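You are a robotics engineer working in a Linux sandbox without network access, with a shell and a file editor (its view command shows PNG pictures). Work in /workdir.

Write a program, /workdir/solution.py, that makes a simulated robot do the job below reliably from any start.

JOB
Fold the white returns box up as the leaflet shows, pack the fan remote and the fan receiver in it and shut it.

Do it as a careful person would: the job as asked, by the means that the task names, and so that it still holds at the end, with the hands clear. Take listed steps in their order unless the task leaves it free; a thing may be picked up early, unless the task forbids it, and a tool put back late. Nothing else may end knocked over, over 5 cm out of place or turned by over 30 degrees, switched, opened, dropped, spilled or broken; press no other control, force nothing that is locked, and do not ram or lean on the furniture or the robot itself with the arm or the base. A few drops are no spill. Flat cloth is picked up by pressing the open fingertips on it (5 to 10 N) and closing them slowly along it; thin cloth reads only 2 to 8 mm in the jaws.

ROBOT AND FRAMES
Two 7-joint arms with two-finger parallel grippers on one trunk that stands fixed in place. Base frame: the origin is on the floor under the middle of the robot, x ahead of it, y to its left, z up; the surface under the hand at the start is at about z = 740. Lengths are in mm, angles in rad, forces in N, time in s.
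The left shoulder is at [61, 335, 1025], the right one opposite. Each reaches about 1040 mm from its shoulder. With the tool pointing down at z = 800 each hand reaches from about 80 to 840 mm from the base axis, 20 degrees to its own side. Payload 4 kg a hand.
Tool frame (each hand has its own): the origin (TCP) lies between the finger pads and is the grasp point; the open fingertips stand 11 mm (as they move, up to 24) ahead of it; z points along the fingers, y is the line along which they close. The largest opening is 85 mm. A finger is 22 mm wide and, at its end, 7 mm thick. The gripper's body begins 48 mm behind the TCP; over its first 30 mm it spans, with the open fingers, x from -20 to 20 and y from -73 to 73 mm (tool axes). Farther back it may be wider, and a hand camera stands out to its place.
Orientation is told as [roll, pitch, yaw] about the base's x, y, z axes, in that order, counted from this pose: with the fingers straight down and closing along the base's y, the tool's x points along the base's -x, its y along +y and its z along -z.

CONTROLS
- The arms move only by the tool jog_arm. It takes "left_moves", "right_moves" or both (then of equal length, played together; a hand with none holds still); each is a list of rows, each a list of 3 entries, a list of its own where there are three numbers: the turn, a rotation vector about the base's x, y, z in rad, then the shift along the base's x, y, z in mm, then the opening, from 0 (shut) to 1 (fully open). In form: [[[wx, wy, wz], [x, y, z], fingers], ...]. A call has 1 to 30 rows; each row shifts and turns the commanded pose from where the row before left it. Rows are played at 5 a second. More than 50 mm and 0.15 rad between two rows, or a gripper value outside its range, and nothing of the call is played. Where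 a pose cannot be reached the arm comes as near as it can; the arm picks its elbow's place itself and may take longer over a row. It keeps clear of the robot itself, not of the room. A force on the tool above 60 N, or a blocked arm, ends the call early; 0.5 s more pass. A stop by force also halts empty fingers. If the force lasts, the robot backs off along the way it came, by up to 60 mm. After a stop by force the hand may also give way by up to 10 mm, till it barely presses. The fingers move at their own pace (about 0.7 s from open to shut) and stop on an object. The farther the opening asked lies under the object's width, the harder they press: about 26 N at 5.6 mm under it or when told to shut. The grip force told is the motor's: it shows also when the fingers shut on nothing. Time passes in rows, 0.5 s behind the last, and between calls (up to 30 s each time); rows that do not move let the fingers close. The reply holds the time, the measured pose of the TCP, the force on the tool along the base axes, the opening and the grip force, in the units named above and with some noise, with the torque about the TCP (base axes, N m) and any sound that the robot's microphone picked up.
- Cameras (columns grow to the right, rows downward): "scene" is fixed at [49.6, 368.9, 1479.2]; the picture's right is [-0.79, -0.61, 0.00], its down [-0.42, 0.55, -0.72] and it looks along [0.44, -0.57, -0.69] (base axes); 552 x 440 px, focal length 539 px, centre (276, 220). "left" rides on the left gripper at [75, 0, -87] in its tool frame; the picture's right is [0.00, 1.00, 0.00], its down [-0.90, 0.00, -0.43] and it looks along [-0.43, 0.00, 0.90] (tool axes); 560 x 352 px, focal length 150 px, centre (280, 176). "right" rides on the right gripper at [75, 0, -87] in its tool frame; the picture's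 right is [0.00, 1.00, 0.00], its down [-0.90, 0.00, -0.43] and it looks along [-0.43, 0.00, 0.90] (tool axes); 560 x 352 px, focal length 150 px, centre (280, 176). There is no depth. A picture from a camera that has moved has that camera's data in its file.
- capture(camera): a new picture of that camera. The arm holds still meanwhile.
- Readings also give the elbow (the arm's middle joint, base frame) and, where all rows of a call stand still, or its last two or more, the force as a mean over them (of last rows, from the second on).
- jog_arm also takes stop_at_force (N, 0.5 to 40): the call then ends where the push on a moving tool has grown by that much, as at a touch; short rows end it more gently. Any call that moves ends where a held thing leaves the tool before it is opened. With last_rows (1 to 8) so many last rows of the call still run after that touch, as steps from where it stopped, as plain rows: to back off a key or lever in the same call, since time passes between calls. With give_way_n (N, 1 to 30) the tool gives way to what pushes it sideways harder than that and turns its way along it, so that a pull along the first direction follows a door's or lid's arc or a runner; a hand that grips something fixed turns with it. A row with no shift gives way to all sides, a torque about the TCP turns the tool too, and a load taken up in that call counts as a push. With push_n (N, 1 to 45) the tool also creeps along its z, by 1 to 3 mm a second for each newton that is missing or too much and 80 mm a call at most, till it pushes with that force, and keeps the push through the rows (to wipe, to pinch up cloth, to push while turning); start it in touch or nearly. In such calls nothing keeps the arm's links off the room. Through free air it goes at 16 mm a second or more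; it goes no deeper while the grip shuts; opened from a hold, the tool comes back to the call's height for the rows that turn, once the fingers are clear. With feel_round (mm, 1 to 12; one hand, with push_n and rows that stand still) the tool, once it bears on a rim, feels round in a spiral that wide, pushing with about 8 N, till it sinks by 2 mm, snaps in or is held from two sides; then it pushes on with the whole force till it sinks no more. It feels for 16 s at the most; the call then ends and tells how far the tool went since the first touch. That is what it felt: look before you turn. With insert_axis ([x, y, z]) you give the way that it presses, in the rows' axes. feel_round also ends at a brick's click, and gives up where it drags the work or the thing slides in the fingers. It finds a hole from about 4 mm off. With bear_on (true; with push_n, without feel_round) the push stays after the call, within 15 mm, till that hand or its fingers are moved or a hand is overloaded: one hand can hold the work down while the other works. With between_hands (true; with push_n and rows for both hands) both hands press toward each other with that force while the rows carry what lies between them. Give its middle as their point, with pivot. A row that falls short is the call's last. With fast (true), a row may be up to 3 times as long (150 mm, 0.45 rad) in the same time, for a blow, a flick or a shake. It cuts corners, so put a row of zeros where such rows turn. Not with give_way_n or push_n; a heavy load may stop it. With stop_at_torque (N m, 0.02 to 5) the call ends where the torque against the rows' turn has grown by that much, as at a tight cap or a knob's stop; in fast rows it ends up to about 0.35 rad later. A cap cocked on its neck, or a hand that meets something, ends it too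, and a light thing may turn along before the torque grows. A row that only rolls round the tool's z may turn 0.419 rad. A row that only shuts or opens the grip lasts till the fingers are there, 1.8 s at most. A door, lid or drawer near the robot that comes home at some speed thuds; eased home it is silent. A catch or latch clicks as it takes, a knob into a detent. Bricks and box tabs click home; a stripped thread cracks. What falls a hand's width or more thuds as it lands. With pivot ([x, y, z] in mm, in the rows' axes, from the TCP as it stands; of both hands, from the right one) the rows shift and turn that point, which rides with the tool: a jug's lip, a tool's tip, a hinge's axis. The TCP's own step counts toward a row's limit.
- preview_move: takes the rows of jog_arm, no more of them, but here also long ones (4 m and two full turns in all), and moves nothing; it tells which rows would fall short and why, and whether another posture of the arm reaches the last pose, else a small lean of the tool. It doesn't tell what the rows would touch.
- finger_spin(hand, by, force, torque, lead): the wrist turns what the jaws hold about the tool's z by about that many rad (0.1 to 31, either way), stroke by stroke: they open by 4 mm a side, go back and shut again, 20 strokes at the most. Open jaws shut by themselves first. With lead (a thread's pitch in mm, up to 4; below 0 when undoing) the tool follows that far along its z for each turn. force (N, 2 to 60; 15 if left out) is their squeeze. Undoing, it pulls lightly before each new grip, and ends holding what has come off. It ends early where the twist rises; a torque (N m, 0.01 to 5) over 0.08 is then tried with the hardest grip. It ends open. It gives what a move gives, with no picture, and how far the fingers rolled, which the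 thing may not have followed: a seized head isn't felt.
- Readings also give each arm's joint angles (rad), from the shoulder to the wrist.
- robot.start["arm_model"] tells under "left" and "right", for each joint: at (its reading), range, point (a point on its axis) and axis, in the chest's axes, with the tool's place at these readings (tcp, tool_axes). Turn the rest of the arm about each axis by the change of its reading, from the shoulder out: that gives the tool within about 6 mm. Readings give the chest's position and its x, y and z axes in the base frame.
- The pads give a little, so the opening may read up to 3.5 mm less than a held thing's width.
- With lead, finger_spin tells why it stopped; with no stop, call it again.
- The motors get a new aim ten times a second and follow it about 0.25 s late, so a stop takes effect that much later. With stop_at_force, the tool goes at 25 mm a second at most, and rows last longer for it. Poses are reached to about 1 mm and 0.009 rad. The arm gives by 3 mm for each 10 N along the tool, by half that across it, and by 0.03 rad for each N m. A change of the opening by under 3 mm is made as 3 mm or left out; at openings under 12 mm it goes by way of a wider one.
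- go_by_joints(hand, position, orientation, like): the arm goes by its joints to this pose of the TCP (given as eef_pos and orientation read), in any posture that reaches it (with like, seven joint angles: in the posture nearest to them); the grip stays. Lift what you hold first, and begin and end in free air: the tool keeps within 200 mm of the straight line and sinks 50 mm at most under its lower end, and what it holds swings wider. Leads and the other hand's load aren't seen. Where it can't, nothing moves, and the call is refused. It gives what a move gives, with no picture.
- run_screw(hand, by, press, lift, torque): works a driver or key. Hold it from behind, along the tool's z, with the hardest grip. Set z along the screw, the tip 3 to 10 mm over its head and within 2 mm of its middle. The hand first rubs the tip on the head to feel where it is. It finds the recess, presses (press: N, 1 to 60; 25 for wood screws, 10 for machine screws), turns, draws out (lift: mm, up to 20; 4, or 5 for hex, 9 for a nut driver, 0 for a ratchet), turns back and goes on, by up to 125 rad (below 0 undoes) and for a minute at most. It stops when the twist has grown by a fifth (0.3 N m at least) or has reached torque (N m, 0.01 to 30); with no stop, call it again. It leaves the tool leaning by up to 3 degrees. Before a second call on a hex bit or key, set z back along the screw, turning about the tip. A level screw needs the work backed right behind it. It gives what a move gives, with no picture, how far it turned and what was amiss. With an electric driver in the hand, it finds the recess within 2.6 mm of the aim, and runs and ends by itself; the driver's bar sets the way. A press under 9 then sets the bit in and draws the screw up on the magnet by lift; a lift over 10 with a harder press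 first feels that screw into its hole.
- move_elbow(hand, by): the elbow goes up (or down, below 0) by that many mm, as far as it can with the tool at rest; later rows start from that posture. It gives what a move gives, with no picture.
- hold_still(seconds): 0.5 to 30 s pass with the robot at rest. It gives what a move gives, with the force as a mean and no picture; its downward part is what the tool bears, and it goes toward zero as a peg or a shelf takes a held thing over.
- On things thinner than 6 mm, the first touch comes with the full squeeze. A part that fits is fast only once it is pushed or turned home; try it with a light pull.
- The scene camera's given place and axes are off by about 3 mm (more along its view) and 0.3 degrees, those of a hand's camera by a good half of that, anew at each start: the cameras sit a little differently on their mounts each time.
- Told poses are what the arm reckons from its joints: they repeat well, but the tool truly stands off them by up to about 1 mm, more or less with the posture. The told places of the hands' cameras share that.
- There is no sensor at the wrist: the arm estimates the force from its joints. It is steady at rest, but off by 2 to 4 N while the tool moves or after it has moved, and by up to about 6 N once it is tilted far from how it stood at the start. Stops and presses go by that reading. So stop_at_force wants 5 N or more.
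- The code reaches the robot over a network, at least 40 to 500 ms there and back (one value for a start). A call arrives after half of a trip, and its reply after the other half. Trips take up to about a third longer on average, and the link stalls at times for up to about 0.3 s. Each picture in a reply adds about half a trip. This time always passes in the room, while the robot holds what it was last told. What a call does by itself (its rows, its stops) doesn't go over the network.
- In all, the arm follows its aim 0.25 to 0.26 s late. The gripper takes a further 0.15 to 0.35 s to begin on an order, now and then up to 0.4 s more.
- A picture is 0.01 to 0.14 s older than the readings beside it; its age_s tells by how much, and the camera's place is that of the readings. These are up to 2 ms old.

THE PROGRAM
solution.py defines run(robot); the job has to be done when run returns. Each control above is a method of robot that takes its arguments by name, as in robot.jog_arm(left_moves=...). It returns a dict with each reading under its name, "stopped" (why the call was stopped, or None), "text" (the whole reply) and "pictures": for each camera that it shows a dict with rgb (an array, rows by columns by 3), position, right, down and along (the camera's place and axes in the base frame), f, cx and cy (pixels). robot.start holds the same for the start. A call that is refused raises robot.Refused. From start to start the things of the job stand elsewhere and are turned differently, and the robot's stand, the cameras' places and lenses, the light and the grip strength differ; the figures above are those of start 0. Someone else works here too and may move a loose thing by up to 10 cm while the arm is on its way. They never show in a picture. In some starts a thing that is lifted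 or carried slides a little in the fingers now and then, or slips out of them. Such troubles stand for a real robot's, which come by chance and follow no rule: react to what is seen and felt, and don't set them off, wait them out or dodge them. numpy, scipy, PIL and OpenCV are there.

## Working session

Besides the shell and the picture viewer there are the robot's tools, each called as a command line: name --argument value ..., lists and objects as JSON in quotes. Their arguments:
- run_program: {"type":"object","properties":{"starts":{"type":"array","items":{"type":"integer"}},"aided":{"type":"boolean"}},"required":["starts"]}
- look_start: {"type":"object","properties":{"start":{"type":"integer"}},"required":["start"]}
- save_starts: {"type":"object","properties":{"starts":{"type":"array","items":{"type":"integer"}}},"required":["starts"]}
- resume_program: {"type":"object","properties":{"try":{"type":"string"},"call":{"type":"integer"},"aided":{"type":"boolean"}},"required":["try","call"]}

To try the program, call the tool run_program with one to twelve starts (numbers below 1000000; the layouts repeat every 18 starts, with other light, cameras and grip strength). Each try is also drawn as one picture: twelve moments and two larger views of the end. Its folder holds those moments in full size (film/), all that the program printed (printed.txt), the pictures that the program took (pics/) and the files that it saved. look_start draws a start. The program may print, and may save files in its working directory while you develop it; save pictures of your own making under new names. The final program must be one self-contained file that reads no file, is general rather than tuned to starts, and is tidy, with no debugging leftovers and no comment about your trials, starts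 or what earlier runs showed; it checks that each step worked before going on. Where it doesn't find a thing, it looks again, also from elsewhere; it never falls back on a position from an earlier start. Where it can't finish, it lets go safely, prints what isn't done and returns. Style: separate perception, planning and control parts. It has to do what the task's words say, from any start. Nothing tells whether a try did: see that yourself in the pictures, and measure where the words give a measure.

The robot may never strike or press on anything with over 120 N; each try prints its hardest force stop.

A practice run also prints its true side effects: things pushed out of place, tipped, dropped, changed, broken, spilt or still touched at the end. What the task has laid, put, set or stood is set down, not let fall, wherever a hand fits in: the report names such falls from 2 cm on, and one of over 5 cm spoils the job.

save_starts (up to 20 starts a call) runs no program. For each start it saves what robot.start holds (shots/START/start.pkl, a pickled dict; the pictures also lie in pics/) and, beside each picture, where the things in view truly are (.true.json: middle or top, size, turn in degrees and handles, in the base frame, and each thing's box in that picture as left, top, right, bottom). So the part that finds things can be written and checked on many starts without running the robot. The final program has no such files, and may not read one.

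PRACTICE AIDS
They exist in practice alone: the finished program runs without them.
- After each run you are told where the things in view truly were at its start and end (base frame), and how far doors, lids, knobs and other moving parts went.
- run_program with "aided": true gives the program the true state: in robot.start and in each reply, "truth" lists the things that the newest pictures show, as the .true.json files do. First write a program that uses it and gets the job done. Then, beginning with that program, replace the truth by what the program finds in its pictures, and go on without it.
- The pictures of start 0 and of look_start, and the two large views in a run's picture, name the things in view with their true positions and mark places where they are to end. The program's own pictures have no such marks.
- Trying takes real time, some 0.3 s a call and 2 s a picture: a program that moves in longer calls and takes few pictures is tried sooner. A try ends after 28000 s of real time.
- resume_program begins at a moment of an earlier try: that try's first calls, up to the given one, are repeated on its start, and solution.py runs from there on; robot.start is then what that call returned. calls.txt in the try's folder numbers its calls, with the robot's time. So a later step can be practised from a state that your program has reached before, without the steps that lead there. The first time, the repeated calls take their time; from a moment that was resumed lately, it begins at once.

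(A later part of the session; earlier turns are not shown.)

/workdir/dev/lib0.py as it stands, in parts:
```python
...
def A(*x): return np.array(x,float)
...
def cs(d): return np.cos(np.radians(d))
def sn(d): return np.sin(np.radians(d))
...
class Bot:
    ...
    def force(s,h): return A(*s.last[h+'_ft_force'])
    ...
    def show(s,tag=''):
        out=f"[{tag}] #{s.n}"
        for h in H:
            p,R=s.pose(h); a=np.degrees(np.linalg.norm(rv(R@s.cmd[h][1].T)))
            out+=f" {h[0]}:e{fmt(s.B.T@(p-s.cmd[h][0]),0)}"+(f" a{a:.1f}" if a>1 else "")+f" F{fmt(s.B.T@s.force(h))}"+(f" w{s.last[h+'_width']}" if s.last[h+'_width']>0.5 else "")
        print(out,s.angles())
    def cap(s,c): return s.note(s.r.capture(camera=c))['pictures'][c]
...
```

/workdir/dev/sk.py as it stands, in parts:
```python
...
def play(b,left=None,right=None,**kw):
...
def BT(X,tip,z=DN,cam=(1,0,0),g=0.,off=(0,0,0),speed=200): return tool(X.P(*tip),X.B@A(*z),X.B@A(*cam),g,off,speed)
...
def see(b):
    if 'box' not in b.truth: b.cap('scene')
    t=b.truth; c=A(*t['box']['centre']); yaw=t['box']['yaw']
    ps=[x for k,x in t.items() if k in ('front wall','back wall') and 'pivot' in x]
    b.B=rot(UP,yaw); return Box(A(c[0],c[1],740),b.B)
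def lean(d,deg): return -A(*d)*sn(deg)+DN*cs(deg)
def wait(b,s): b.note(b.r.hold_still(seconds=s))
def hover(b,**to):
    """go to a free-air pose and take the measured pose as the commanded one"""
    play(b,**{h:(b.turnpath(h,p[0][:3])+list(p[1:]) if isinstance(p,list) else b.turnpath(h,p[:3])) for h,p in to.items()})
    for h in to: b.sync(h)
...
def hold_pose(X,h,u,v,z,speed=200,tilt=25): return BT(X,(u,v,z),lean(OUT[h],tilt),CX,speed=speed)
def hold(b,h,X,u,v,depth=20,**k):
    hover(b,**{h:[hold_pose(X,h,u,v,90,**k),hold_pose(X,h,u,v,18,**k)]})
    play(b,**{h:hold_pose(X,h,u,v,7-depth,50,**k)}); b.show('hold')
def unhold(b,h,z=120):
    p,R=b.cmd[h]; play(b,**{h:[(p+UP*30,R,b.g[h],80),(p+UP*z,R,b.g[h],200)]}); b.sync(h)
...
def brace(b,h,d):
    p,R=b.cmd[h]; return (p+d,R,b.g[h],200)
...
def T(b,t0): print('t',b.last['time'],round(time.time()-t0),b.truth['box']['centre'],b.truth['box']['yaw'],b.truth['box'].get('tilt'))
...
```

resume_program --try "runs/024_start16" --call 58 --aided true

```text
start 16: the program ran to its end; ended at 175 s after 9 calls; force stops 0; side effects: returns box is still touched; picture: runs/027_start16/film.png
truly, at the start (base frame, mm): white returns box middle [421.0, -76.0, 741.0], turned 164.0 degrees; fan remote middle [515.0, 131.0, 748.0], turned -104.0 degrees; white returns box inside top [421.0, -77.0, 743.0], turned 164.0 degrees; fan receiver middle [423.0, 253.0, 749.0], turned 15.0 degrees; white returns box left side middle [530.0, -108.0, 741.0], turned to -0.0 degrees (shut 90.0, open 0.0); white returns box back wall middle [392.0, -175.0, 741.0], turned to -0.0 degrees (shut 90.0, open 0.0); white returns box front wall middle [450.0, 23.0, 741.0], turned to -0.0 degrees (shut 90.0, open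 0.0); white returns box left back ear middle [501.0, -206.0, 741.0], turned to 0.0 degrees (shut 90.0, open 0.0); white returns box left front ear middle [559.0, -9.0, 741.0], turned to -0.0 degrees (shut 90.0, open 0.0); white returns box wall top middle [459.0, 52.0, 741.0], turned to -0.0 degrees (shut 90.0, open 0.0); white returns box right side middle [313.0, -44.0, 741.0], turned to -0.0 degrees (shut 90.0, open 0.0); white returns box inner wall middle [467.0, 80.0, 741.0], turned to -0.0 degrees (shut 90.0, open 0.0); white returns box right back ear middle [284.0, -142.0, 741.0], turned to 0.0 degrees (shut 90.0, open 0.0); white returns box right front ear middle [342.0, 54.0, 741.0], turned to -0.0 degrees (shut 90.0, open 0.0); white returns box lid middle [365.0, -269.0, 741.0], turned to -0.0 degrees (shut 90.0, open 0.0); white returns box left lid wing middle [462.0, -301.0, 741.0], turned to 0.0 degrees (shut 90.0, open 0.0)
truly, at the end (base frame, mm): white returns box middle [447.0, -23.0, 741.0], turned 179.0 degrees; fan remote middle [571.0, 290.0, 748.0], turned -90.0 degrees; white returns box inside top [447.0, -25.0, 743.0], turned 179.0 degrees; fan receiver middle [420.0, 290.0, 749.0], turned 90.0 degrees; white returns box back wall middle [445.0, -126.0, 741.0], turned to 0.0 degrees (shut 90.0, open 0.0); white returns box inner wall middle [449.0, 61.0, 798.0], turned to 71.3 degrees (shut 90.0, open 0.0); white returns box right back ear middle [385.0, -96.0, 771.0], turned to 89.1 degrees (shut 90.0, open 0.0); white returns box left back ear middle [506.0, -98.0, 771.0], turned to 88.4 degrees (shut 90.0, open 0.0); white returns box wall top middle [449.0, 86.0, 787.0], turned to 39.0 degrees (shut 90.0, open 0.0); white returns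 box front wall middle [449.0, 70.0, 763.0], turned to 52.0 degrees (shut 90.0, open 0.0); white returns box left front ear middle [509.0, 50.0, 771.0], turned to 87.3 degrees (shut 90.0, open 0.0); white returns box right front ear middle [388.0, 53.0, 771.0], turned to 87.4 degrees (shut 90.0, open 0.0); white returns box right side middle [357.0, -21.0, 768.0], turned to 83.0 degrees (shut 90.0, open 0.0); white returns box left side middle [537.0, -25.0, 768.0], turned to 82.9 degrees (shut 90.0, open 0.0); white returns box lid middle [444.0, -224.0, 741.0], turned to -0.0 degrees (shut 90.0, open 0.0); white returns box right lid wing middle [341.0, -226.0, 742.0], turned to 0.2 degrees (shut 90.0, open 0.0)
truly, parts that move: white returns box left side turns from 90 (shut) to 0 (open) degrees: -0 at the start, -0 to 88.3 on the way, 82.9 at the end; white returns box back wall turns from 90 (shut) to 0 (open) degrees: -0 at the start, -0 to 0.1 on the way, 0 at the end; white returns box front wall turns from 90 (shut) to 0 (open) degrees: -0 at the start, -0 to 90.5 on the way, 52 at the end; white returns box left back ear turns from 90 (shut) to 0 (open) degrees: 0 at the start, 0 to 88.5 on the way, 88.4 at the end; white returns box left front ear turns from 90 (shut) to 0 (open) degrees: -0 at the start, -0 to 90 on the way, 87.3 at the end; white returns box wall top turns from 90 (shut) to 0 (open) degrees: -0 at the start, -0 to 69.9 on the way, 39 at the end; white returns box right side turns from 90 (shut) to 0 (open) degrees: -0 at the start, -0 to 88.3 on the way, 83 at the end; white returns box inner wall turns from 90 (shut) to 0 (open) degrees: -0 at the start, -0 to 122 on the way, 71.3 at the end
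[0] #0 l:e(0 0 0) F(-1.1 2.8 3.3) w9.6 r:e(0 0 0) F(4.1 3.4 29.8) FW=90.5 IW=121.8 LBE=88.5 LFE=90.0 LS=87.5 RBE=89.3 RS=87.5 WT=57.1
[tilt] #1 l:e(1 1 0) F(0.0 2.6 2.7) w15.1 r:e(-0 -0 0) F(3.8 3.1 29.5) WT=50.3
[w10] #2 l:e(0 -0 -1) F(-0.2 2.0 2.1) w10.8 r:e(-0 -0 0) F(3.7 3.0 29.7) IW=120.4 WT=56.1
STOP stopped in row 3 (left hand): the held thing left the tool; the commanded pose is now the measured one
[down14] #3 l:e(0 0 0) F(0.1 -1.6 0.8) w11.2 r:e(-0 0 1) F(0.4 2.2 2.8) WT=56.9
[down8] #4 l:e(-1 -0 5) F(0.2 -4.3 11.9) w11.2 r:e(-0 0 1) F(0.4 2.1 2.4) 
[down2] #5 l:e(-1 -0 9) F(1.2 -5.7 23.9) w11.2 r:e(-0 0 1) F(0.1 1.9 2.1) IW=116.9 WT=60.5
[down-4] #6 l:e(-1 -0 14) F(3.9 -7.1 35.9) w11.2 r:e(-0 0 1) F(-0.2 1.8 1.7) FW=89.8 IW=107.9 LS=88.3 RS=88.3 WT=69.8
[down-10] #7 l:e(-1 -0 20) a1.1 F(5.8 -8.3 47.7) w11.2 r:e(-0 0 1) F(-0.2 1.8 1.7) 
[wait] #8 l:e(-1 -0 20) a1.3 F(5.6 -8.1 47.2) w11.2 r:e(-0 0 1) F(-0.3 1.9 1.7) 
[released] #9 l:e(-0 0 0) F(-0.0 0.1 0.5) w30.0 r:e(-0 -0 1) F(-0.4 0.2 2.7) FW=52.0 IW=71.3 LFE=87.3 LS=82.9 RS=83.0 WT=39.0
```

```bash
cd /workdir; cat top.py | head -40; for d in runs/*; do echo -n "$d:$(ls $d/pics/*.png 2>/dev/null | wc -l) "; done; ls runs/001*/pics | head -30
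```

```text
from tr import *
import cv2
from PIL import Image
def rect(p,xs,ys,z=740):
    Y,X=np.meshgrid(ys,xs)
    P=np.dstack([X,Y,X*0+z])-np.array(p['position'])
    d=P@np.array(p['along']); x=P@np.array(p['right'])/d*p['f']+p['cx']-.5; y=P@np.array(p['down'])/d*p['f']+p['cy']-.5
    return cv2.remap(p['rgb'],x.astype('f4'),y.astype('f4'),cv2.INTER_LINEAR)
if __name__=='__main__':
    out=[]
    for i in range(18):
        im=rect(start(i)['pictures']['scene'],np.arange(900,150,-2.5),np.arange(500,-800,-2.5)).copy()
        for x in range(200,900,100): cv2.line(im,(0,int((900-x)/2.5)),(520,int((900-x)/2.5)),(255,0,0) if x in(300,600) else (90,90,255),1); cv2.putText(im,str(x),(0,int((900-x)/2.5)),0,.35,(0,255,0))
        for y in range(-600,500,200): cv2.line(im,(int((500-y)/2.5),0),(int((500-y)/2.5),300),(255,0,0) if y==0 else (90,90,255),1)
        cv2.putText(im,str(i),(480,25),0,.8,(0,255,0),2); out.append(im)
    Image.fromarray(np.vstack([np.hstack(out[k:k+3]) for k in range(0,18,3)])).save('v/m.png')
runs/002_start13:3 runs/003_start13:7 runs/004_start13:13 runs/005_start13:23 runs/006_start13:15 runs/007_start13:19 runs/008_start13:17 runs/009_start16:21 runs/010_start16:21 runs/011_start16:16 runs/012_start16:14 runs/012_start7:14 runs/013_start16:3 runs/014_start16:3 runs/015_start16:4 runs/016_start16:3 runs/017_start16:3 runs/018_start16:0 runs/019_start16:2 runs/020_start16:3 runs/021_start16:1 runs/022_start16:1 runs/023_start16:0 runs/024_start16:1 runs/025_start16:0 runs/026_start16:1 runs/027_start16:0 ls: cannot access 'runs/001*/pics': No such file or directory
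```

```bash
cd /workdir; cat > dev/e12.py <<'EOF'
def run(robot):
    b=Bot(robot); X=see(b); t0=time.time(); b.show('0')
    P=lambda z,w,speed=20,t=42: BT(X,(-25,-73.2,z),lean((1,0,0),t),CX,g=w/85,speed=speed)
    unhold(b,'right',90)
    play(b,left=[BT(X,(0,-73.2,20),DN,CX,g=15/85),P(14,15)]); b.show('tilt')
    play(b,left=[P(14,0)]*5); b.show('w0')
    hover(b,right=BT(X,(-45,35,15),lean((0,1,0),50),(0,0,1)))
    b.cap('right')
    for z in (8,2,-4,-8,-12):
        r=play(b,left=P(z,0)); b.show(f'down{z}')
        if b.force('left')[2]>48: break
    b.cap('right')
    wait(b,2); b.show('wait')
    play(b,left=[P(20,0),P(20,30),P(20,30),P(20,30),P(90,30,100)]); b.show('released')
    b.cap('right')
EOF
cat dev/lib0.py dev/sk.py dev/e12.py > solution.py
```

```text
(no output)
```

resume_program --try "runs/024_start16" --call 58 --aided true

```text
start 16: the program ran to its end; ended at 178 s after 14 calls; force stops 0; side effects: returns box left back ear is still touched; picture: runs/028_start16/film.png
truly, at the start (base frame, mm): white returns box middle [421.0, -76.0, 741.0], turned 164.0 degrees; fan remote middle [515.0, 131.0, 748.0], turned -104.0 degrees; white returns box inside top [421.0, -77.0, 743.0], turned 164.0 degrees; fan receiver middle [423.0, 253.0, 749.0], turned 15.0 degrees; white returns box left side middle [530.0, -108.0, 741.0], turned to -0.0 degrees (shut 90.0, open 0.0); white returns box back wall middle [392.0, -175.0, 741.0], turned to -0.0 degrees (shut 90.0, open 0.0); white returns box front wall middle [450.0, 23.0, 741.0], turned to -0.0 degrees (shut 90.0, open 0.0); white returns box left back ear middle [501.0, -206.0, 741.0], turned to 0.0 degrees (shut 90.0, open 0.0); white returns box left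 front ear middle [559.0, -9.0, 741.0], turned to -0.0 degrees (shut 90.0, open 0.0); white returns box wall top middle [459.0, 52.0, 741.0], turned to -0.0 degrees (shut 90.0, open 0.0); white returns box right side middle [313.0, -44.0, 741.0], turned to -0.0 degrees (shut 90.0, open 0.0); white returns box inner wall middle [467.0, 80.0, 741.0], turned to -0.0 degrees (shut 90.0, open 0.0); white returns box right back ear middle [284.0, -142.0, 741.0], turned to 0.0 degrees (shut 90.0, open 0.0); white returns box right front ear middle [342.0, 54.0, 741.0], turned to -0.0 degrees (shut 90.0, open 0.0); white returns box lid middle [365.0, -269.0, 741.0], turned to -0.0 degrees (shut 90.0, open 0.0); white returns box left lid wing middle [462.0, -301.0, 741.0], turned to 0.0 degrees (shut 90.0, open 0.0)
truly, at the end (base frame, mm): white returns box middle [479.0, -25.0, 741.0], turned -179.0 degrees; fan remote middle [571.0, 290.0, 748.0], turned -90.0 degrees; white returns box inside top [479.0, -27.0, 743.0], turned -179.0 degrees; fan receiver middle [420.0, 290.0, 749.0], turned 90.0 degrees; white returns box left back ear middle [537.0, -94.0, 767.0], turned to 96.0 degrees (shut 90.0, open 0.0); white returns box wall top middle [478.0, 49.0, 796.0], turned to 69.9 degrees (shut 90.0, open 0.0); white returns box back wall middle [481.0, -128.0, 741.0], turned to -0.0 degrees (shut 90.0, open 0.0); white returns box right back ear middle [422.0, -99.0, 769.0], turned to 89.0 degrees (shut 90.0, open 0.0); white returns box inner wall middle [478.0, 45.0, 771.0], turned to 108.8 degrees (shut 90.0, open 0.0); white returns box front wall middle [478.0, 52.0, 768.0], turned to 89.9 degrees (shut 90.0, open 0.0); white returns box right front ear middle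 [420.0, 48.0, 769.0], turned to 89.6 degrees (shut 90.0, open 0.0); white returns box left side middle [565.0, -23.0, 768.0], turned to 91.4 degrees (shut 90.0, open 0.0); white returns box left front ear middle [535.0, 49.0, 767.0], turned to 89.6 degrees (shut 90.0, open 0.0); white returns box right side middle [392.0, -26.0, 768.0], turned to 88.3 degrees (shut 90.0, open 0.0); white returns box lid middle [482.0, -226.0, 741.0], turned to -0.0 degrees (shut 90.0, open 0.0); white returns box left lid wing middle [585.0, -228.0, 742.0], turned to 0.0 degrees (shut 90.0, open 0.0)
truly, parts that move: white returns box left side turns from 90 (shut) to 0 (open) degrees: -0 at the start, -0 to 91.7 on the way, 91.4 at the end; white returns box back wall turns from 90 (shut) to 0 (open) degrees: -0 at the start, -0.3 to 0.1 on the way, -0 at the end; white returns box front wall turns from 90 (shut) to 0 (open) degrees: -0 at the start, -0 to 90.5 on the way, 89.9 at the end; white returns box left back ear turns from 90 (shut) to 0 (open) degrees: 0 at the start, 0 to 96 on the way, 96 at the end; white returns box left front ear turns from 90 (shut) to 0 (open) degrees: -0 at the start, -0 to 90 on the way, 89.6 at the end; white returns box wall top turns from 90 (shut) to 0 (open) degrees: -0 at the start, -0 to 71.8 on the way, 69.9 at the end; white returns box right side turns from 90 (shut) to 0 (open) degrees: -0 at the start, -0 to 88.4 on the way, 88.3 at the end; white returns box inner wall turns from 90 (shut) to 0 (open) degrees: -0 at the start, -0 to 121.8 on the way, 108.8 at the end
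[0] #0 l:e(0 0 0) F(-1.1 2.8 3.3) w9.6 r:e(0 0 0) F(4.1 3.4 29.8) FW=90.5 IW=121.8 LBE=88.5 LFE=90.0 LS=87.5 RBE=89.3 RS=87.5 WT=57.1
[tilt] #2 l:e(-0 -1 -0) F(1.2 -0.5 1.7) w15.6 r:e(0 0 -1) F(1.7 -0.6 -0.8) IW=120.9 WT=51.0
[w0] #3 l:e(-0 -1 -1) F(2.5 -1.6 4.1) w9.2 r:e(0 0 -1) F(1.9 -0.6 -0.8) WT=58.4
[down8] #6 l:e(-2 -2 5) F(-0.9 -2.7 14.6) w9.2 r:e(0 -0 -0) F(12.5 -1.4 20.6) IW=119.9 LBE=93.6 LS=88.2 WT=59.6
[down2] #7 l:e(-2 -2 11) F(1.4 -4.4 27.7) w9.2 r:e(0 -0 -0) F(12.5 -0.9 19.7) 
[down-4] #8 l:e(-2 -2 16) a1.2 F(3.0 -5.2 39.7) w9.2 r:e(2 -1 -3) F(14.1 -1.5 14.6) IW=116.0 LBE=94.2 LS=91.7 RS=88.1 WT=63.7
[down-8] #9 l:e(-2 -2 20) a1.2 F(6.1 -7.0 47.3) w9.2 r:e(2 -1 -3) F(12.9 -2.3 13.7) IW=115.2 WT=64.6
[down-12] #10 l:e(-2 -2 23) a1.3 F(6.0 -7.7 57.4) w9.2 r:e(2 -1 -3) F(12.6 -2.3 13.7) IW=111.3 WT=68.7
[wait] #12 l:e(-2 -2 22) a1.7 F(6.1 -8.2 54.8) w9.2 r:e(2 -0 -3) F(12.3 -2.1 13.4) FW=89.9 IW=108.4 WT=71.8
[released] #13 l:e(-1 -1 -0) F(-0.0 -1.7 1.5) w30.4 r:e(-6 2 -11) a1.1 F(1.2 -0.6 -2.1) LBE=96.0 WT=70.0
```

```bash
cd /workdir; ls runs/028_start16/pics; cat mont.py; python3 - <<'EOF'
from PIL import Image
import glob
fs=sorted(glob.glob('/workdir/runs/028_start16/pics/*.png'))[-3:]
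ims=[Image.open(f).crop((140,40,480,260)).resize((1020,660),Image.BICUBIC) for f in fs]
o=Image.new('RGB',(1020,660*len(ims)))
for i,m in enumerate(ims): o.paste(m,(0,660*i))
o.save('/workdir/v/m.png')
EOF
```

```text
090_right.json
090_right.png
096_right.json
096_right.png
100_right.json
100_right.png
import sys
from PIL import Image
def mont(files,out,cols=2,scale=1.0):
    ims=[Image.open(f).convert('RGB') for f in files]
    ims=[i.resize((int(i.width*scale),int(i.height*scale)),Image.LANCZOS) for i in ims]
    w=max(i.width for i in ims); h=max(i.height for i in ims)
    W=Image.new('RGB',(w*cols,h*((len(ims)+cols-1)//cols)))
    for k,i in enumerate(ims): W.paste(i,(w*(k%cols),h*(k//cols)))
    W.save(out)
if __name__=='__main__':
    mont(sys.argv[4:],sys.argv[1],int(sys.argv[2]),float(sys.argv[3]))
```

View /workdir/v/m.png

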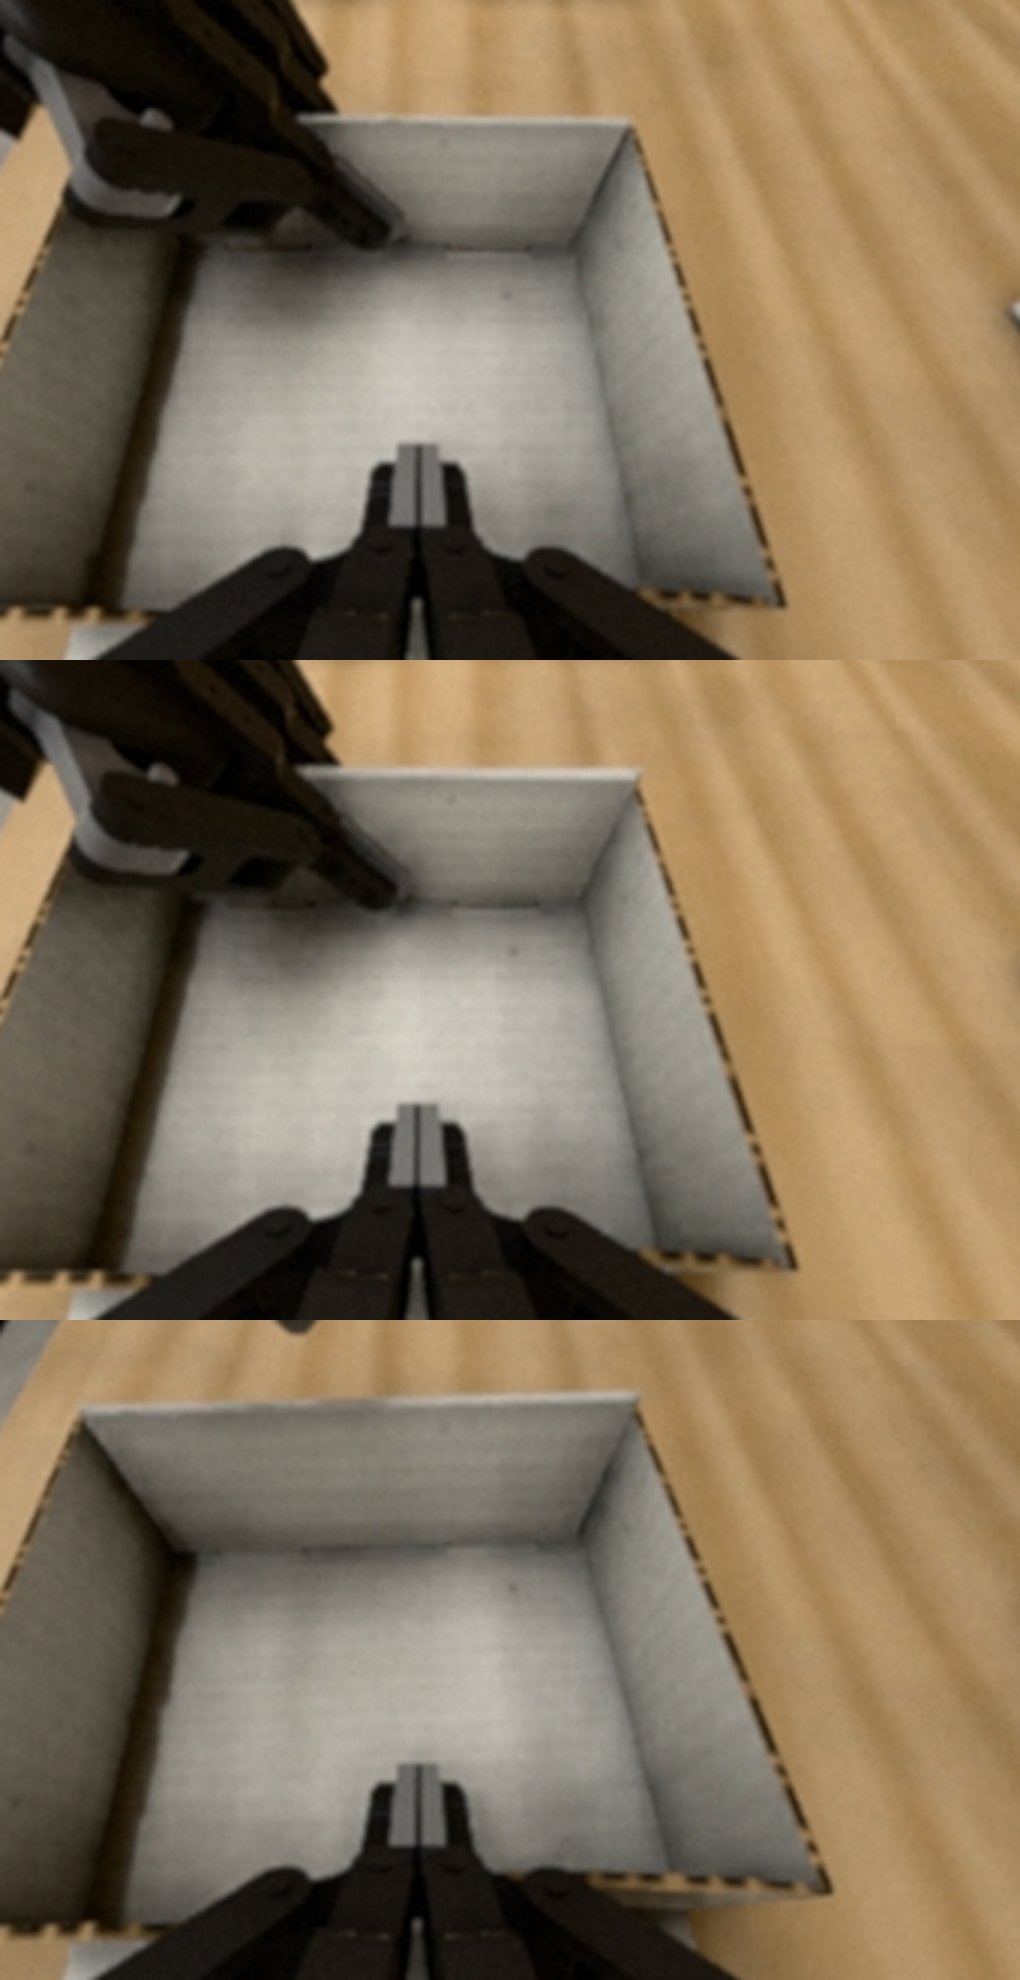

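```bash
cd /workdir; tail -5 runs/028_start16/calls.txt; cat > dev/e13.py <<'EOF'
def run(robot):
    b=Bot(robot); X=see(b); t0=time.time(); b.show('0')
    p,R=b.cmd['right']; play(b,right=[(p+A(0,-30,60),R,0.,100),(p+A(0,-150,150),R,0.,200)]); X=see(b); T(b,t0)
    P=lambda z,speed=20: BT(X,(0,-72,z),DN,CX,speed=speed)
    hover(b,left=[P(100,200),P(66,200)])
    for z in (58,52,46,40,34,30):
        r=play(b,left=P(z)); b.show(f'down{z}')
        if b.force('left')[2]>48: break
    print(r['text'])
    wait(b,2); b.show('wait')
    play(b,left=[P(66,50),P(90,100)]); b.show('released')
    b.cap('left')
EOF
cat dev/lib0.py dev/sk.py dev/e13.py > solution.py
```

```text
68 171.7 s jog_arm
69 171.7 s capture
70 174.3 s hold_still
71 178.3 s jog_arm
72 178.4 s capture
```

resume_program --try "runs/028_start16" --call 71 --aided true

```text
start 16: the program ran to its end; ended at 194 s after 11 calls; force stops 0; side effects: none; picture: runs/029_start16/film.png
truly, at the start (base frame, mm): white returns box middle [421.0, -76.0, 741.0], turned 164.0 degrees; fan remote middle [515.0, 131.0, 748.0], turned -104.0 degrees; white returns box inside top [421.0, -77.0, 743.0], turned 164.0 degrees; fan receiver middle [423.0, 253.0, 749.0], turned 15.0 degrees; white returns box left side middle [530.0, -108.0, 741.0], turned to -0.0 degrees (shut 90.0, open 0.0); white returns box back wall middle [392.0, -175.0, 741.0], turned to -0.0 degrees (shut 90.0, open 0.0); white returns box front wall middle [450.0, 23.0, 741.0], turned to -0.0 degrees (shut 90.0, open 0.0); white returns box left back ear middle [501.0, -206.0, 741.0], turned to 0.0 degrees (shut 90.0, open 0.0); white returns box left front ear middle [559.0, -9.0, 741.0], turned to -0.0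 degrees (shut 90.0, open 0.0); white returns box wall top middle [459.0, 52.0, 741.0], turned to -0.0 degrees (shut 90.0, open 0.0); white returns box right side middle [313.0, -44.0, 741.0], turned to -0.0 degrees (shut 90.0, open 0.0); white returns box inner wall middle [467.0, 80.0, 741.0], turned to -0.0 degrees (shut 90.0, open 0.0); white returns box right back ear middle [284.0, -142.0, 741.0], turned to 0.0 degrees (shut 90.0, open 0.0); white returns box right front ear middle [342.0, 54.0, 741.0], turned to -0.0 degrees (shut 90.0, open 0.0); white returns box lid middle [365.0, -269.0, 741.0], turned to -0.0 degrees (shut 90.0, open 0.0); white returns box left lid wing middle [462.0, -301.0, 741.0], turned to 0.0 degrees (shut 90.0, open 0.0)
truly, at the end (base frame, mm): white returns box middle [479.0, -25.0, 742.0], turned -179.0 degrees; fan remote middle [571.0, 290.0, 748.0], turned -90.0 degrees; white returns box inside top [479.0, -26.0, 743.0], turned -179.0 degrees; fan receiver middle [420.0, 290.0, 749.0], turned 90.0 degrees; white returns box wall top middle [478.0, 49.0, 794.0], turned to 92.6 degrees (shut 90.0, open 0.0); white returns box inner wall middle [478.0, 45.0, 768.0], turned to 86.6 degrees (shut 90.0, open 0.0); white returns box front wall middle [478.0, 52.0, 768.0], turned to 89.5 degrees (shut 90.0, open 0.0); white returns box right side middle [393.0, -26.0, 768.0], turned to 89.7 degrees (shut 90.0, open 0.0); white returns box left side middle [566.0, -23.0, 768.0], turned to 89.7 degrees (shut 90.0, open 0.0); white returns box right back ear middle [423.0, -99.0, 768.0], turned to 89.0 degrees (shut 90.0, open 0.0); white returns box lid middle [482.0, -226.0, 741.0], turned to 0.0 degrees (shut 90.0, open 0.0);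 white returns box left back ear middle [538.0, -98.0, 768.0], turned to 88.6 degrees (shut 90.0, open 0.0); white returns box lid flap middle [484.0, -319.0, 742.0], turned to 0.2 degrees (shut 90.0, open 0.0); white returns box left lid wing middle [585.0, -227.0, 742.0], turned to 0.0 degrees (shut 90.0, open 0.0); white returns box back wall middle [481.0, -128.0, 742.0], turned to -0.0 degrees (shut 90.0, open 0.0); white returns box right lid wing middle [380.0, -231.0, 742.0], turned to 0.1 degrees (shut 90.0, open 0.0)
truly, parts that move: white returns box left side turns from 90 (shut) to 0 (open) degrees: -0 at the start, -0 to 91.7 on the way, 89.7 at the end; white returns box back wall turns from 90 (shut) to 0 (open) degrees: -0 at the start, -0.3 to 0.1 on the way, -0 at the end; white returns box front wall turns from 90 (shut) to 0 (open) degrees: -0 at the start, -0 to 90.6 on the way, 89.5 at the end; white returns box left back ear turns from 90 (shut) to 0 (open) degrees: 0 at the start, 0 to 96 on the way, 88.6 at the end; white returns box left front ear turns from 90 (shut) to 0 (open) degrees: -0 at the start, -0 to 90.1 on the way, 89.6 at the end; white returns box wall top turns from 90 (shut) to 0 (open) degrees: -0 at the start, -0 to 93.8 on the way, 92.6 at the end; white returns box right side turns from 90 (shut) to 0 (open) degrees: -0 at the start, -0 to 89.7 on the way, 89.7 at the end; white returns box inner wall turns from 90 (shut) to 0 (open) degrees: -0 at the start, -0 to 121.8 on the way, 86.6 at the end
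[0] #0 l:e(0 0 0) F(-0.1 -1.7 1.5) w30.4 r:e(0 0 0) F(1.2 -0.6 -2.1) FW=89.9 IW=108.8 LBE=96.0 LFE=89.6 LS=91.4 RBE=89.0 RS=88.3 WT=70.0
t 180.7 7 [479.0, -25.0, 742.0] -179.0 0
[down58] #3 l:e(1 0 -0) F(1.0 1.0 0.7) r:e(0 -0 0) F(0.5 -0.4 -3.1) LBE=88.7
[down52] #4 l:e(0 1 5) F(3.3 -0.5 9.2) r:e(1 -0 0) F(0.5 -0.4 -3.0) LS=88.3
  > heard: click, click
[down46] #5 l:e(0 2 10) F(6.0 -0.8 19.4) r:e(1 -0 0) F(0.5 -0.3 -3.1) FW=90.5 IW=99.7 WT=79.4
[down40] #6 l:e(0 2 16) F(8.8 -3.2 29.6) r:e(1 -0 0) F(0.4 -0.4 -3.1) 
[down34] #7 l:e(0 2 21) F(11.6 -4.9 39.6) r:e(1 -0 0) F(0.4 -0.4 -3.1) IW=93.8 LS=89.0 RS=89.0 WT=86.7
[down30] #8 l:e(0 2 25) F(13.2 -6.3 46.1) r:e(1 -0 0) F(0.3 -0.4 -3.1) IW=90.7 WT=89.8
time: 189.7
left_eef_pos: [477.5, 44.7, 819.0]
left_orientation: [0.011, -0.002, -3.126]
left_ft_force: [-13.3, 6.1, 46.1]
left_ft_torque: [0.4, 0.21, -0.04]
left_width: 0.0
left_gripper_force: 19.4
left_joint angles: [0.801, 0.728, 0.342, 1.618, -0.316, 0.846, -0.344]
left_elbow: [259.9, 131.8, 1337.0]
right_eef_pos: [489.6, -231.5, 920.2]
right_orientation: [0.005, 0.871, -1.602]
right_ft_force: [-0.3, 0.4, -3.1]
right_ft_torque: [0.48, 0.12, -0.2]
right_width: 0.0
right_gripper_force: 23.8
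right_joint angles: [-0.929, 0.909, -1.021, 1.817, -0.178, 0.824, 1.775]
right_elbow: [250.0, -599.0, 1287.0]
left joints allow a turn about the tool's z of: [4.538, -3.316]
chest position: [-0.8, -0.0, 1024.6]
chest axes: [[1.0, 0.0, 0.001], [0.0, 1.0, -0.0001], [-0.001, 0.0001, 1.0]]
stops so far: 1, the hardest at 60 N
[wait] #9 l:e(0 2 24) F(13.0 -5.9 45.4) r:e(1 -0 0) F(0.4 -0.3 -3.0) IW=86.5 LS=89.7 RS=89.7 WT=93.8
[released] #10 l:e(-0 0 0) F(-0.2 -0.3 1.1) r:e(0 -0 -0) F(0.4 -0.4 -3.0) FW=89.5 WT=92.6
```

```bash
cd /workdir
cat > dev/e14.py <<'EOF'
def run(robot):
    b=Bot(robot); X=see(b); t0=time.time(); b.show('0')
    P=lambda z,w,speed=30,t=42: BT(X,(-25,-73.2,z),lean((1,0,0),t),CX,g=w/85,speed=speed)
    play(b,left=[BT(X,(0,-73.2,20),DN,CX,g=20/85),P(18,20)]); b.show('tilt')
    play(b,left=P(-10,20)); b.show('press')
    wait(b,2); b.show('wait')
    play(b,left=P(3,20)); b.show('ease')
    play(b,left=[P(3,0)]*5); b.show('shut')
    play(b,left=P(-4,0)); b.show('press')
    play(b,left=P(-10,0)); b.show('press')
    play(b,left=[P(-10,16)]*5); b.show('open')
    wait(b,2); b.show('wait')
    play(b,left=[P(20,16),P(20,30),P(20,30),P(20,30),P(90,30,100)]); b.show('released')
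EOF
cat dev/lib0.py dev/sk.py dev/e14.py > solution.py
```

```text
(no output)
```

resume_program --try "runs/024_start16" --call 58 --aided true

```text
start 16: the program ran to its end; ended at 178 s after 10 calls; force stops 0; side effects: returns box is still touched; picture: runs/030_start16/film.png
truly, at the start (base frame, mm): white returns box middle [421.0, -76.0, 741.0], turned 164.0 degrees; fan remote middle [515.0, 131.0, 748.0], turned -104.0 degrees; white returns box inside top [421.0, -77.0, 743.0], turned 164.0 degrees; fan receiver middle [423.0, 253.0, 749.0], turned 15.0 degrees; white returns box left side middle [530.0, -108.0, 741.0], turned to -0.0 degrees (shut 90.0, open 0.0); white returns box back wall middle [392.0, -175.0, 741.0], turned to -0.0 degrees (shut 90.0, open 0.0); white returns box front wall middle [450.0, 23.0, 741.0], turned to -0.0 degrees (shut 90.0, open 0.0); white returns box left back ear middle [501.0, -206.0, 741.0], turned to 0.0 degrees (shut 90.0, open 0.0); white returns box left front ear middle [559.0, -9.0, 741.0], turned to -0.0 degrees (shut 90.0, open 0.0); white returns box wall top middle [459.0, 52.0, 741.0], turned to -0.0 degrees (shut 90.0, open 0.0); white returns box right side middle [313.0, -44.0, 741.0], turned to -0.0 degrees (shut 90.0, open 0.0); white returns box inner wall middle [467.0, 80.0, 741.0], turned to -0.0 degrees (shut 90.0, open 0.0); white returns box right back ear middle [284.0, -142.0, 741.0], turned to 0.0 degrees (shut 90.0, open 0.0); white returns box right front ear middle [342.0, 54.0, 741.0], turned to -0.0 degrees (shut 90.0, open 0.0); white returns box lid middle [365.0, -269.0, 741.0], turned to -0.0 degrees (shut 90.0, open 0.0); white returns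 box left lid wing middle [462.0, -301.0, 741.0], turned to 0.0 degrees (shut 90.0, open 0.0)
truly, at the end (base frame, mm): white returns box middle [448.0, -26.0, 741.0], turned 178.0 degrees; fan remote middle [571.0, 290.0, 748.0], turned -90.0 degrees; white returns box inside top [448.0, -28.0, 743.0], turned 178.0 degrees; fan receiver middle [420.0, 290.0, 749.0], turned 90.0 degrees; white returns box wall top middle [450.0, 48.0, 795.0], turned to 85.4 degrees (shut 90.0, open 0.0); white returns box back wall middle [445.0, -129.0, 741.0], turned to 0.0 degrees (shut 90.0, open 0.0); white returns box right back ear middle [388.0, -98.0, 768.0], turned to 89.3 degrees (shut 90.0, open 0.0); white returns box left back ear middle [503.0, -101.0, 768.0], turned to 88.5 degrees (shut 90.0, open 0.0); white returns box inner wall middle [450.0, 44.0, 769.0], turned to 93.8 degrees (shut 90.0, open 0.0); white returns box front wall middle [450.0, 51.0, 768.0], turned to 89.5 degrees (shut 90.0, open 0.0); white returns box left front ear middle [507.0, 46.0, 768.0], turned to 89.6 degrees (shut 90.0, open 0.0); white returns box left side middle [535.0, -28.0, 768.0], turned to 89.1 degrees (shut 90.0, open 0.0); white returns box right side middle [361.0, -23.0, 768.0], turned to 89.1 degrees (shut 90.0, open 0.0); white returns box lid middle [442.0, -227.0, 741.0], turned to -0.0 degrees (shut 90.0, open 0.0); white returns box left lid wing middle [544.0, -233.0, 742.0], turned to 0.0 degrees (shut 90.0, open 0.0); white returns box right lid wing middle [340.0, -228.0, 742.0], turned to 0.1 degrees (shut 90.0, open 0.0)
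truly, parts that move: white returns box left side turns from 90 (shut) to 0 (open) degrees: -0 at the start, -0 to 89.1 on the way, 89.1 at the end; white returns box back wall turns from 90 (shut) to 0 (open) degrees: -0 at the start, -0 to -0 on the way, 0 at the end; white returns box front wall turns from 90 (shut) to 0 (open) degrees: -0 at the start, -0 to 90.5 on the way, 89.5 at the end; white returns box left back ear turns from 90 (shut) to 0 (open) degrees: 0 at the start, 0 to 88.5 on the way, 88.5 at the end; white returns box left front ear turns from 90 (shut) to 0 (open) degrees: -0 at the start, -0 to 90.1 on the way, 89.6 at the end; white returns box wall top turns from 90 (shut) to 0 (open) degrees: -0 at the start, -0 to 86.4 on the way, 85.4 at the end; white returns box right side turns from 90 (shut) to 0 (open) degrees: -0 at the start, -0 to 89.1 on the way, 89.1 at the end; white returns box inner wall turns from 90 (shut) to 0 (open) degrees: -0 at the start, -0 to 122.2 on the way, 93.8 at the end
[0] #0 l:e(0 0 0) F(-1.1 2.8 3.3) w9.6 r:e(0 0 0) F(4.1 3.4 29.8) FW=90.5 IW=121.8 LBE=88.5 LFE=90.0 LS=87.5 RBE=89.3 RS=87.5 WT=57.1
[tilt] #1 l:e(1 1 -0) F(-0.1 2.1 2.4) w20.4 r:e(-0 -0 0) F(3.8 3.0 29.5) WT=48.4
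[press] #2 l:e(-0 2 20) a1.6 F(8.2 -0.9 46.1) w19.9 r:e(-0 -0 0) F(3.2 2.9 29.1) FW=89.8 IW=96.4 LS=88.5 RS=88.5 WT=74.0
[wait] #3 l:e(-1 2 19) a1.8 F(7.5 -1.6 45.7) w19.9 r:e(-0 -0 0) F(3.1 2.9 28.8) IW=95.2 WT=75.1
[ease] #4 l:e(-1 2 7) a1.4 F(1.8 1.8 18.5) w20.8 r:e(-0 -0 0) F(3.5 3.0 29.4) 
[shut] #5 l:e(-1 -1 8) a1.0 F(3.6 0.1 20.6) w9.2 r:e(-0 -0 0) F(3.2 2.8 28.9) IW=109.9 WT=70.2
[press] #6 l:e(-1 -1 15) a1.1 F(5.9 -1.9 36.5) w9.2 r:e(-0 -0 0) F(3.2 3.0 29.1) 
[press] #7 l:e(-1 -1 20) a1.0 F(7.5 -4.1 50.3) w9.2 r:e(-0 -0 0) F(2.9 2.9 28.8) IW=109.0 WT=71.1
  > heard: click, click
[open] #8 l:e(-1 1 19) a1.3 F(6.6 -4.1 47.1) w16.8 r:e(-0 -0 0) F(2.8 2.6 29.1) FW=90.5 IW=94.4 LS=89.1 RS=89.1 WT=85.9
[wait] #9 l:e(-1 1 19) a1.4 F(6.2 -4.1 46.8) w16.8 r:e(-0 -0 0) F(2.8 2.6 29.1) 
[released] #10 l:e(0 -1 -1) F(-1.0 -1.3 0.6) w30.0 r:e(-0 -0 0) F(3.3 2.8 29.9) FW=89.5 IW=93.8
```

```bash
cd /workdir
grep -n -B6 -A6 STOP runs/024_start16/printed.txt | cut -c1-200; tail -3 runs/030_start16/calls.txt; cat dev/e9.py
```

```text
1:STOP stopped in row 25 (left hand): the force on the tool passed its limit at 60 N (the readings are from after the stop); the commanded pose is now the measured one
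2-[ear] #1 l:e(-0 1 2) F(1.1 -0.5 12.2) w5.5 r:e(0 0 0) F(0.1 -0.5 0.7) LBE=170.5 LS=66.1 RS=82.4
3-[released] #2 l:e(-1 -0 1) F(0.9 -0.9 7.2) r:e(1 1 1) F(2.0 -0.9 -2.3) LBE=88.6 LS=66.9
4-[ear] #3 l:e(0 -0 2) F(1.3 -1.2 7.4) r:e(-1 0 2) F(-1.4 -0.0 3.3) RBE=172.0 RS=63.0
5-[released] #4 l:e(0 -0 2) F(1.0 -0.7 7.1) r:e(0 1 1) F(-0.1 -1.1 0.0) RBE=89.3 RS=66.9
6-t 98.9 68 [446.0, -27.0, 741.0] 178.0 0
7-[hold] #8 l:e(0 0 0) F(0.7 -0.9 1.7) r:e(0 1 16) F(6.9 5.8 31.0) 
66 172.0 s jog_arm
67 174.6 s hold_still
68 178.0 s jog_arm
def run(robot):
    b=Bot(robot); X=see(b); t0=time.time()
    for su,s in ((-1,0),(1,0)): ear_fold(b,'right',X,su,1,secs=s)
    T(b,t0)
    unhold(b,'left',137); play(b,left=hold_pose(X,'left',0,-150,120)); X=see(b)
    hold(b,'right',X,0,45)
    for su,s in ((-1,0),(1,0)): ear_fold(b,'left',X,su,-1,secs=s); nudge(b,'left',X,su,-45)
    T(b,t0); X=see(b); front_up(b,X); T(b,t0); X=see(b); roll_over(b,X); T(b,t0); b.cap('left')
```

View /workdir/runs/030_start16/film.png

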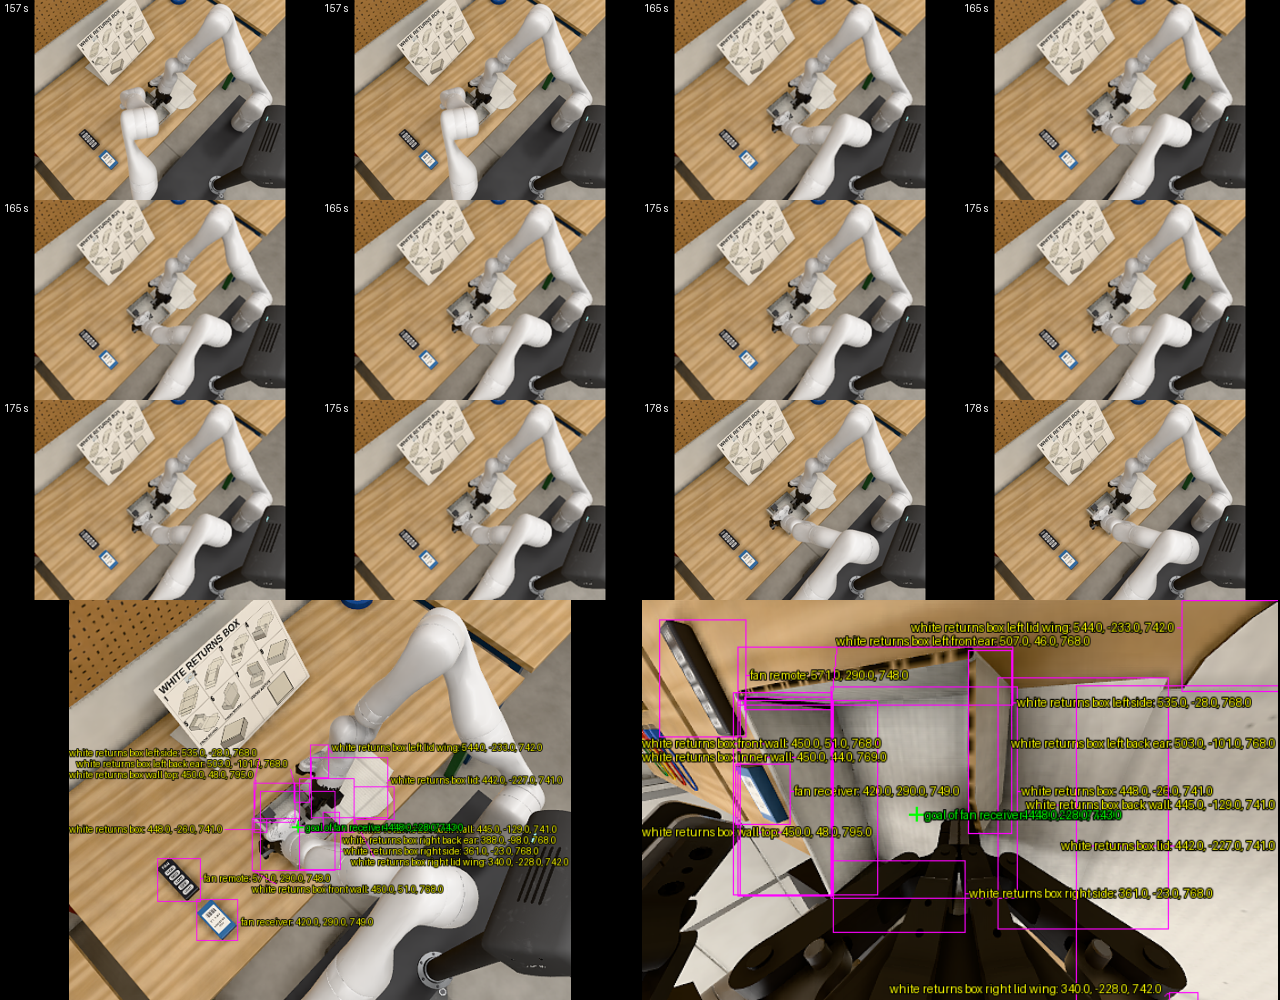

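```bash
cd /workdir; cat >> dev/sk.py <<'EOF'
def lid_up(b,X,pre=11):
    h,k='right','left'; w=60
    O=lambda v,z,speed,t=5: BT(X,(0,v,z),lean((0,1,0),t),CX,g=w/85,off=(0,w/2,0),speed=speed)
    arc=lambda r,a,speed,**kw: O(76.5+r*cs(a),1.5+r*sn(a),speed,**kw)
    hover(b,right=[O(325,80,200),O(325,10,200)])
    k0=brace(b,k,0); k1=brace(b,k,X.B@A(0,4,0)); r=44.3-pre
    play(b,right=[O(324,-1,40),O(317-pre,-1,30)],left=[k0,k1]); b.show('pre')
    play(b,right=[O(272.7+r*cs(a),r*sn(a),16) for a in (10,22,35,48)]); b.show('pried')
    play(b,right=[arc(r,a,80,t=t) for r,a,t in ((210,12,15),(200,22,25))],left=k0); b.show('22')
    play(b,right=[arc(r,a,120,t=t) for r,a,t in ((192,36,25),(186,52,25))]); b.show('52')
    play(b,right=[arc(r,a,120,t=t) for r,a,t in ((182,68,20),(180,82,15),(180,90,15))]); b.show('90')
    return arc
EOF
cat > dev/e15.py <<'EOF'
def run(robot):
    b=Bot(robot); X=see(b); t0=time.time(); b.show('0')
    unhold(b,'right',120); play(b,right=hold_pose(X,'right',0,200,140)); X=see(b)
    hold(b,'left',X,0,10,tilt=15)
    arc=lid_up(b,X)
    play(b,right=[arc(r,a,120,t=t) for r,a,t in ((182,68,20),(186,52,25))]); b.show('52')
    play(b,right=[arc(r,a,120,t=t) for r,a,t in ((192,36,35),(200,22,45))]); b.show('22')
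    play(b,right=[arc(r,a,120,t=t) for r,a,t in ((205,10,55),)]); b.show('10')
    play(b,right=[arc(r,a,120,t=t) for r,a,t in ((290,15,55),(320,25,45))]); b.show('free')
    unhold(b,'left',120); b.show('end'); T(b,t0)
EOF
cat dev/lib0.py dev/sk.py dev/e15.py > solution.py
```

```text
(no output)
```

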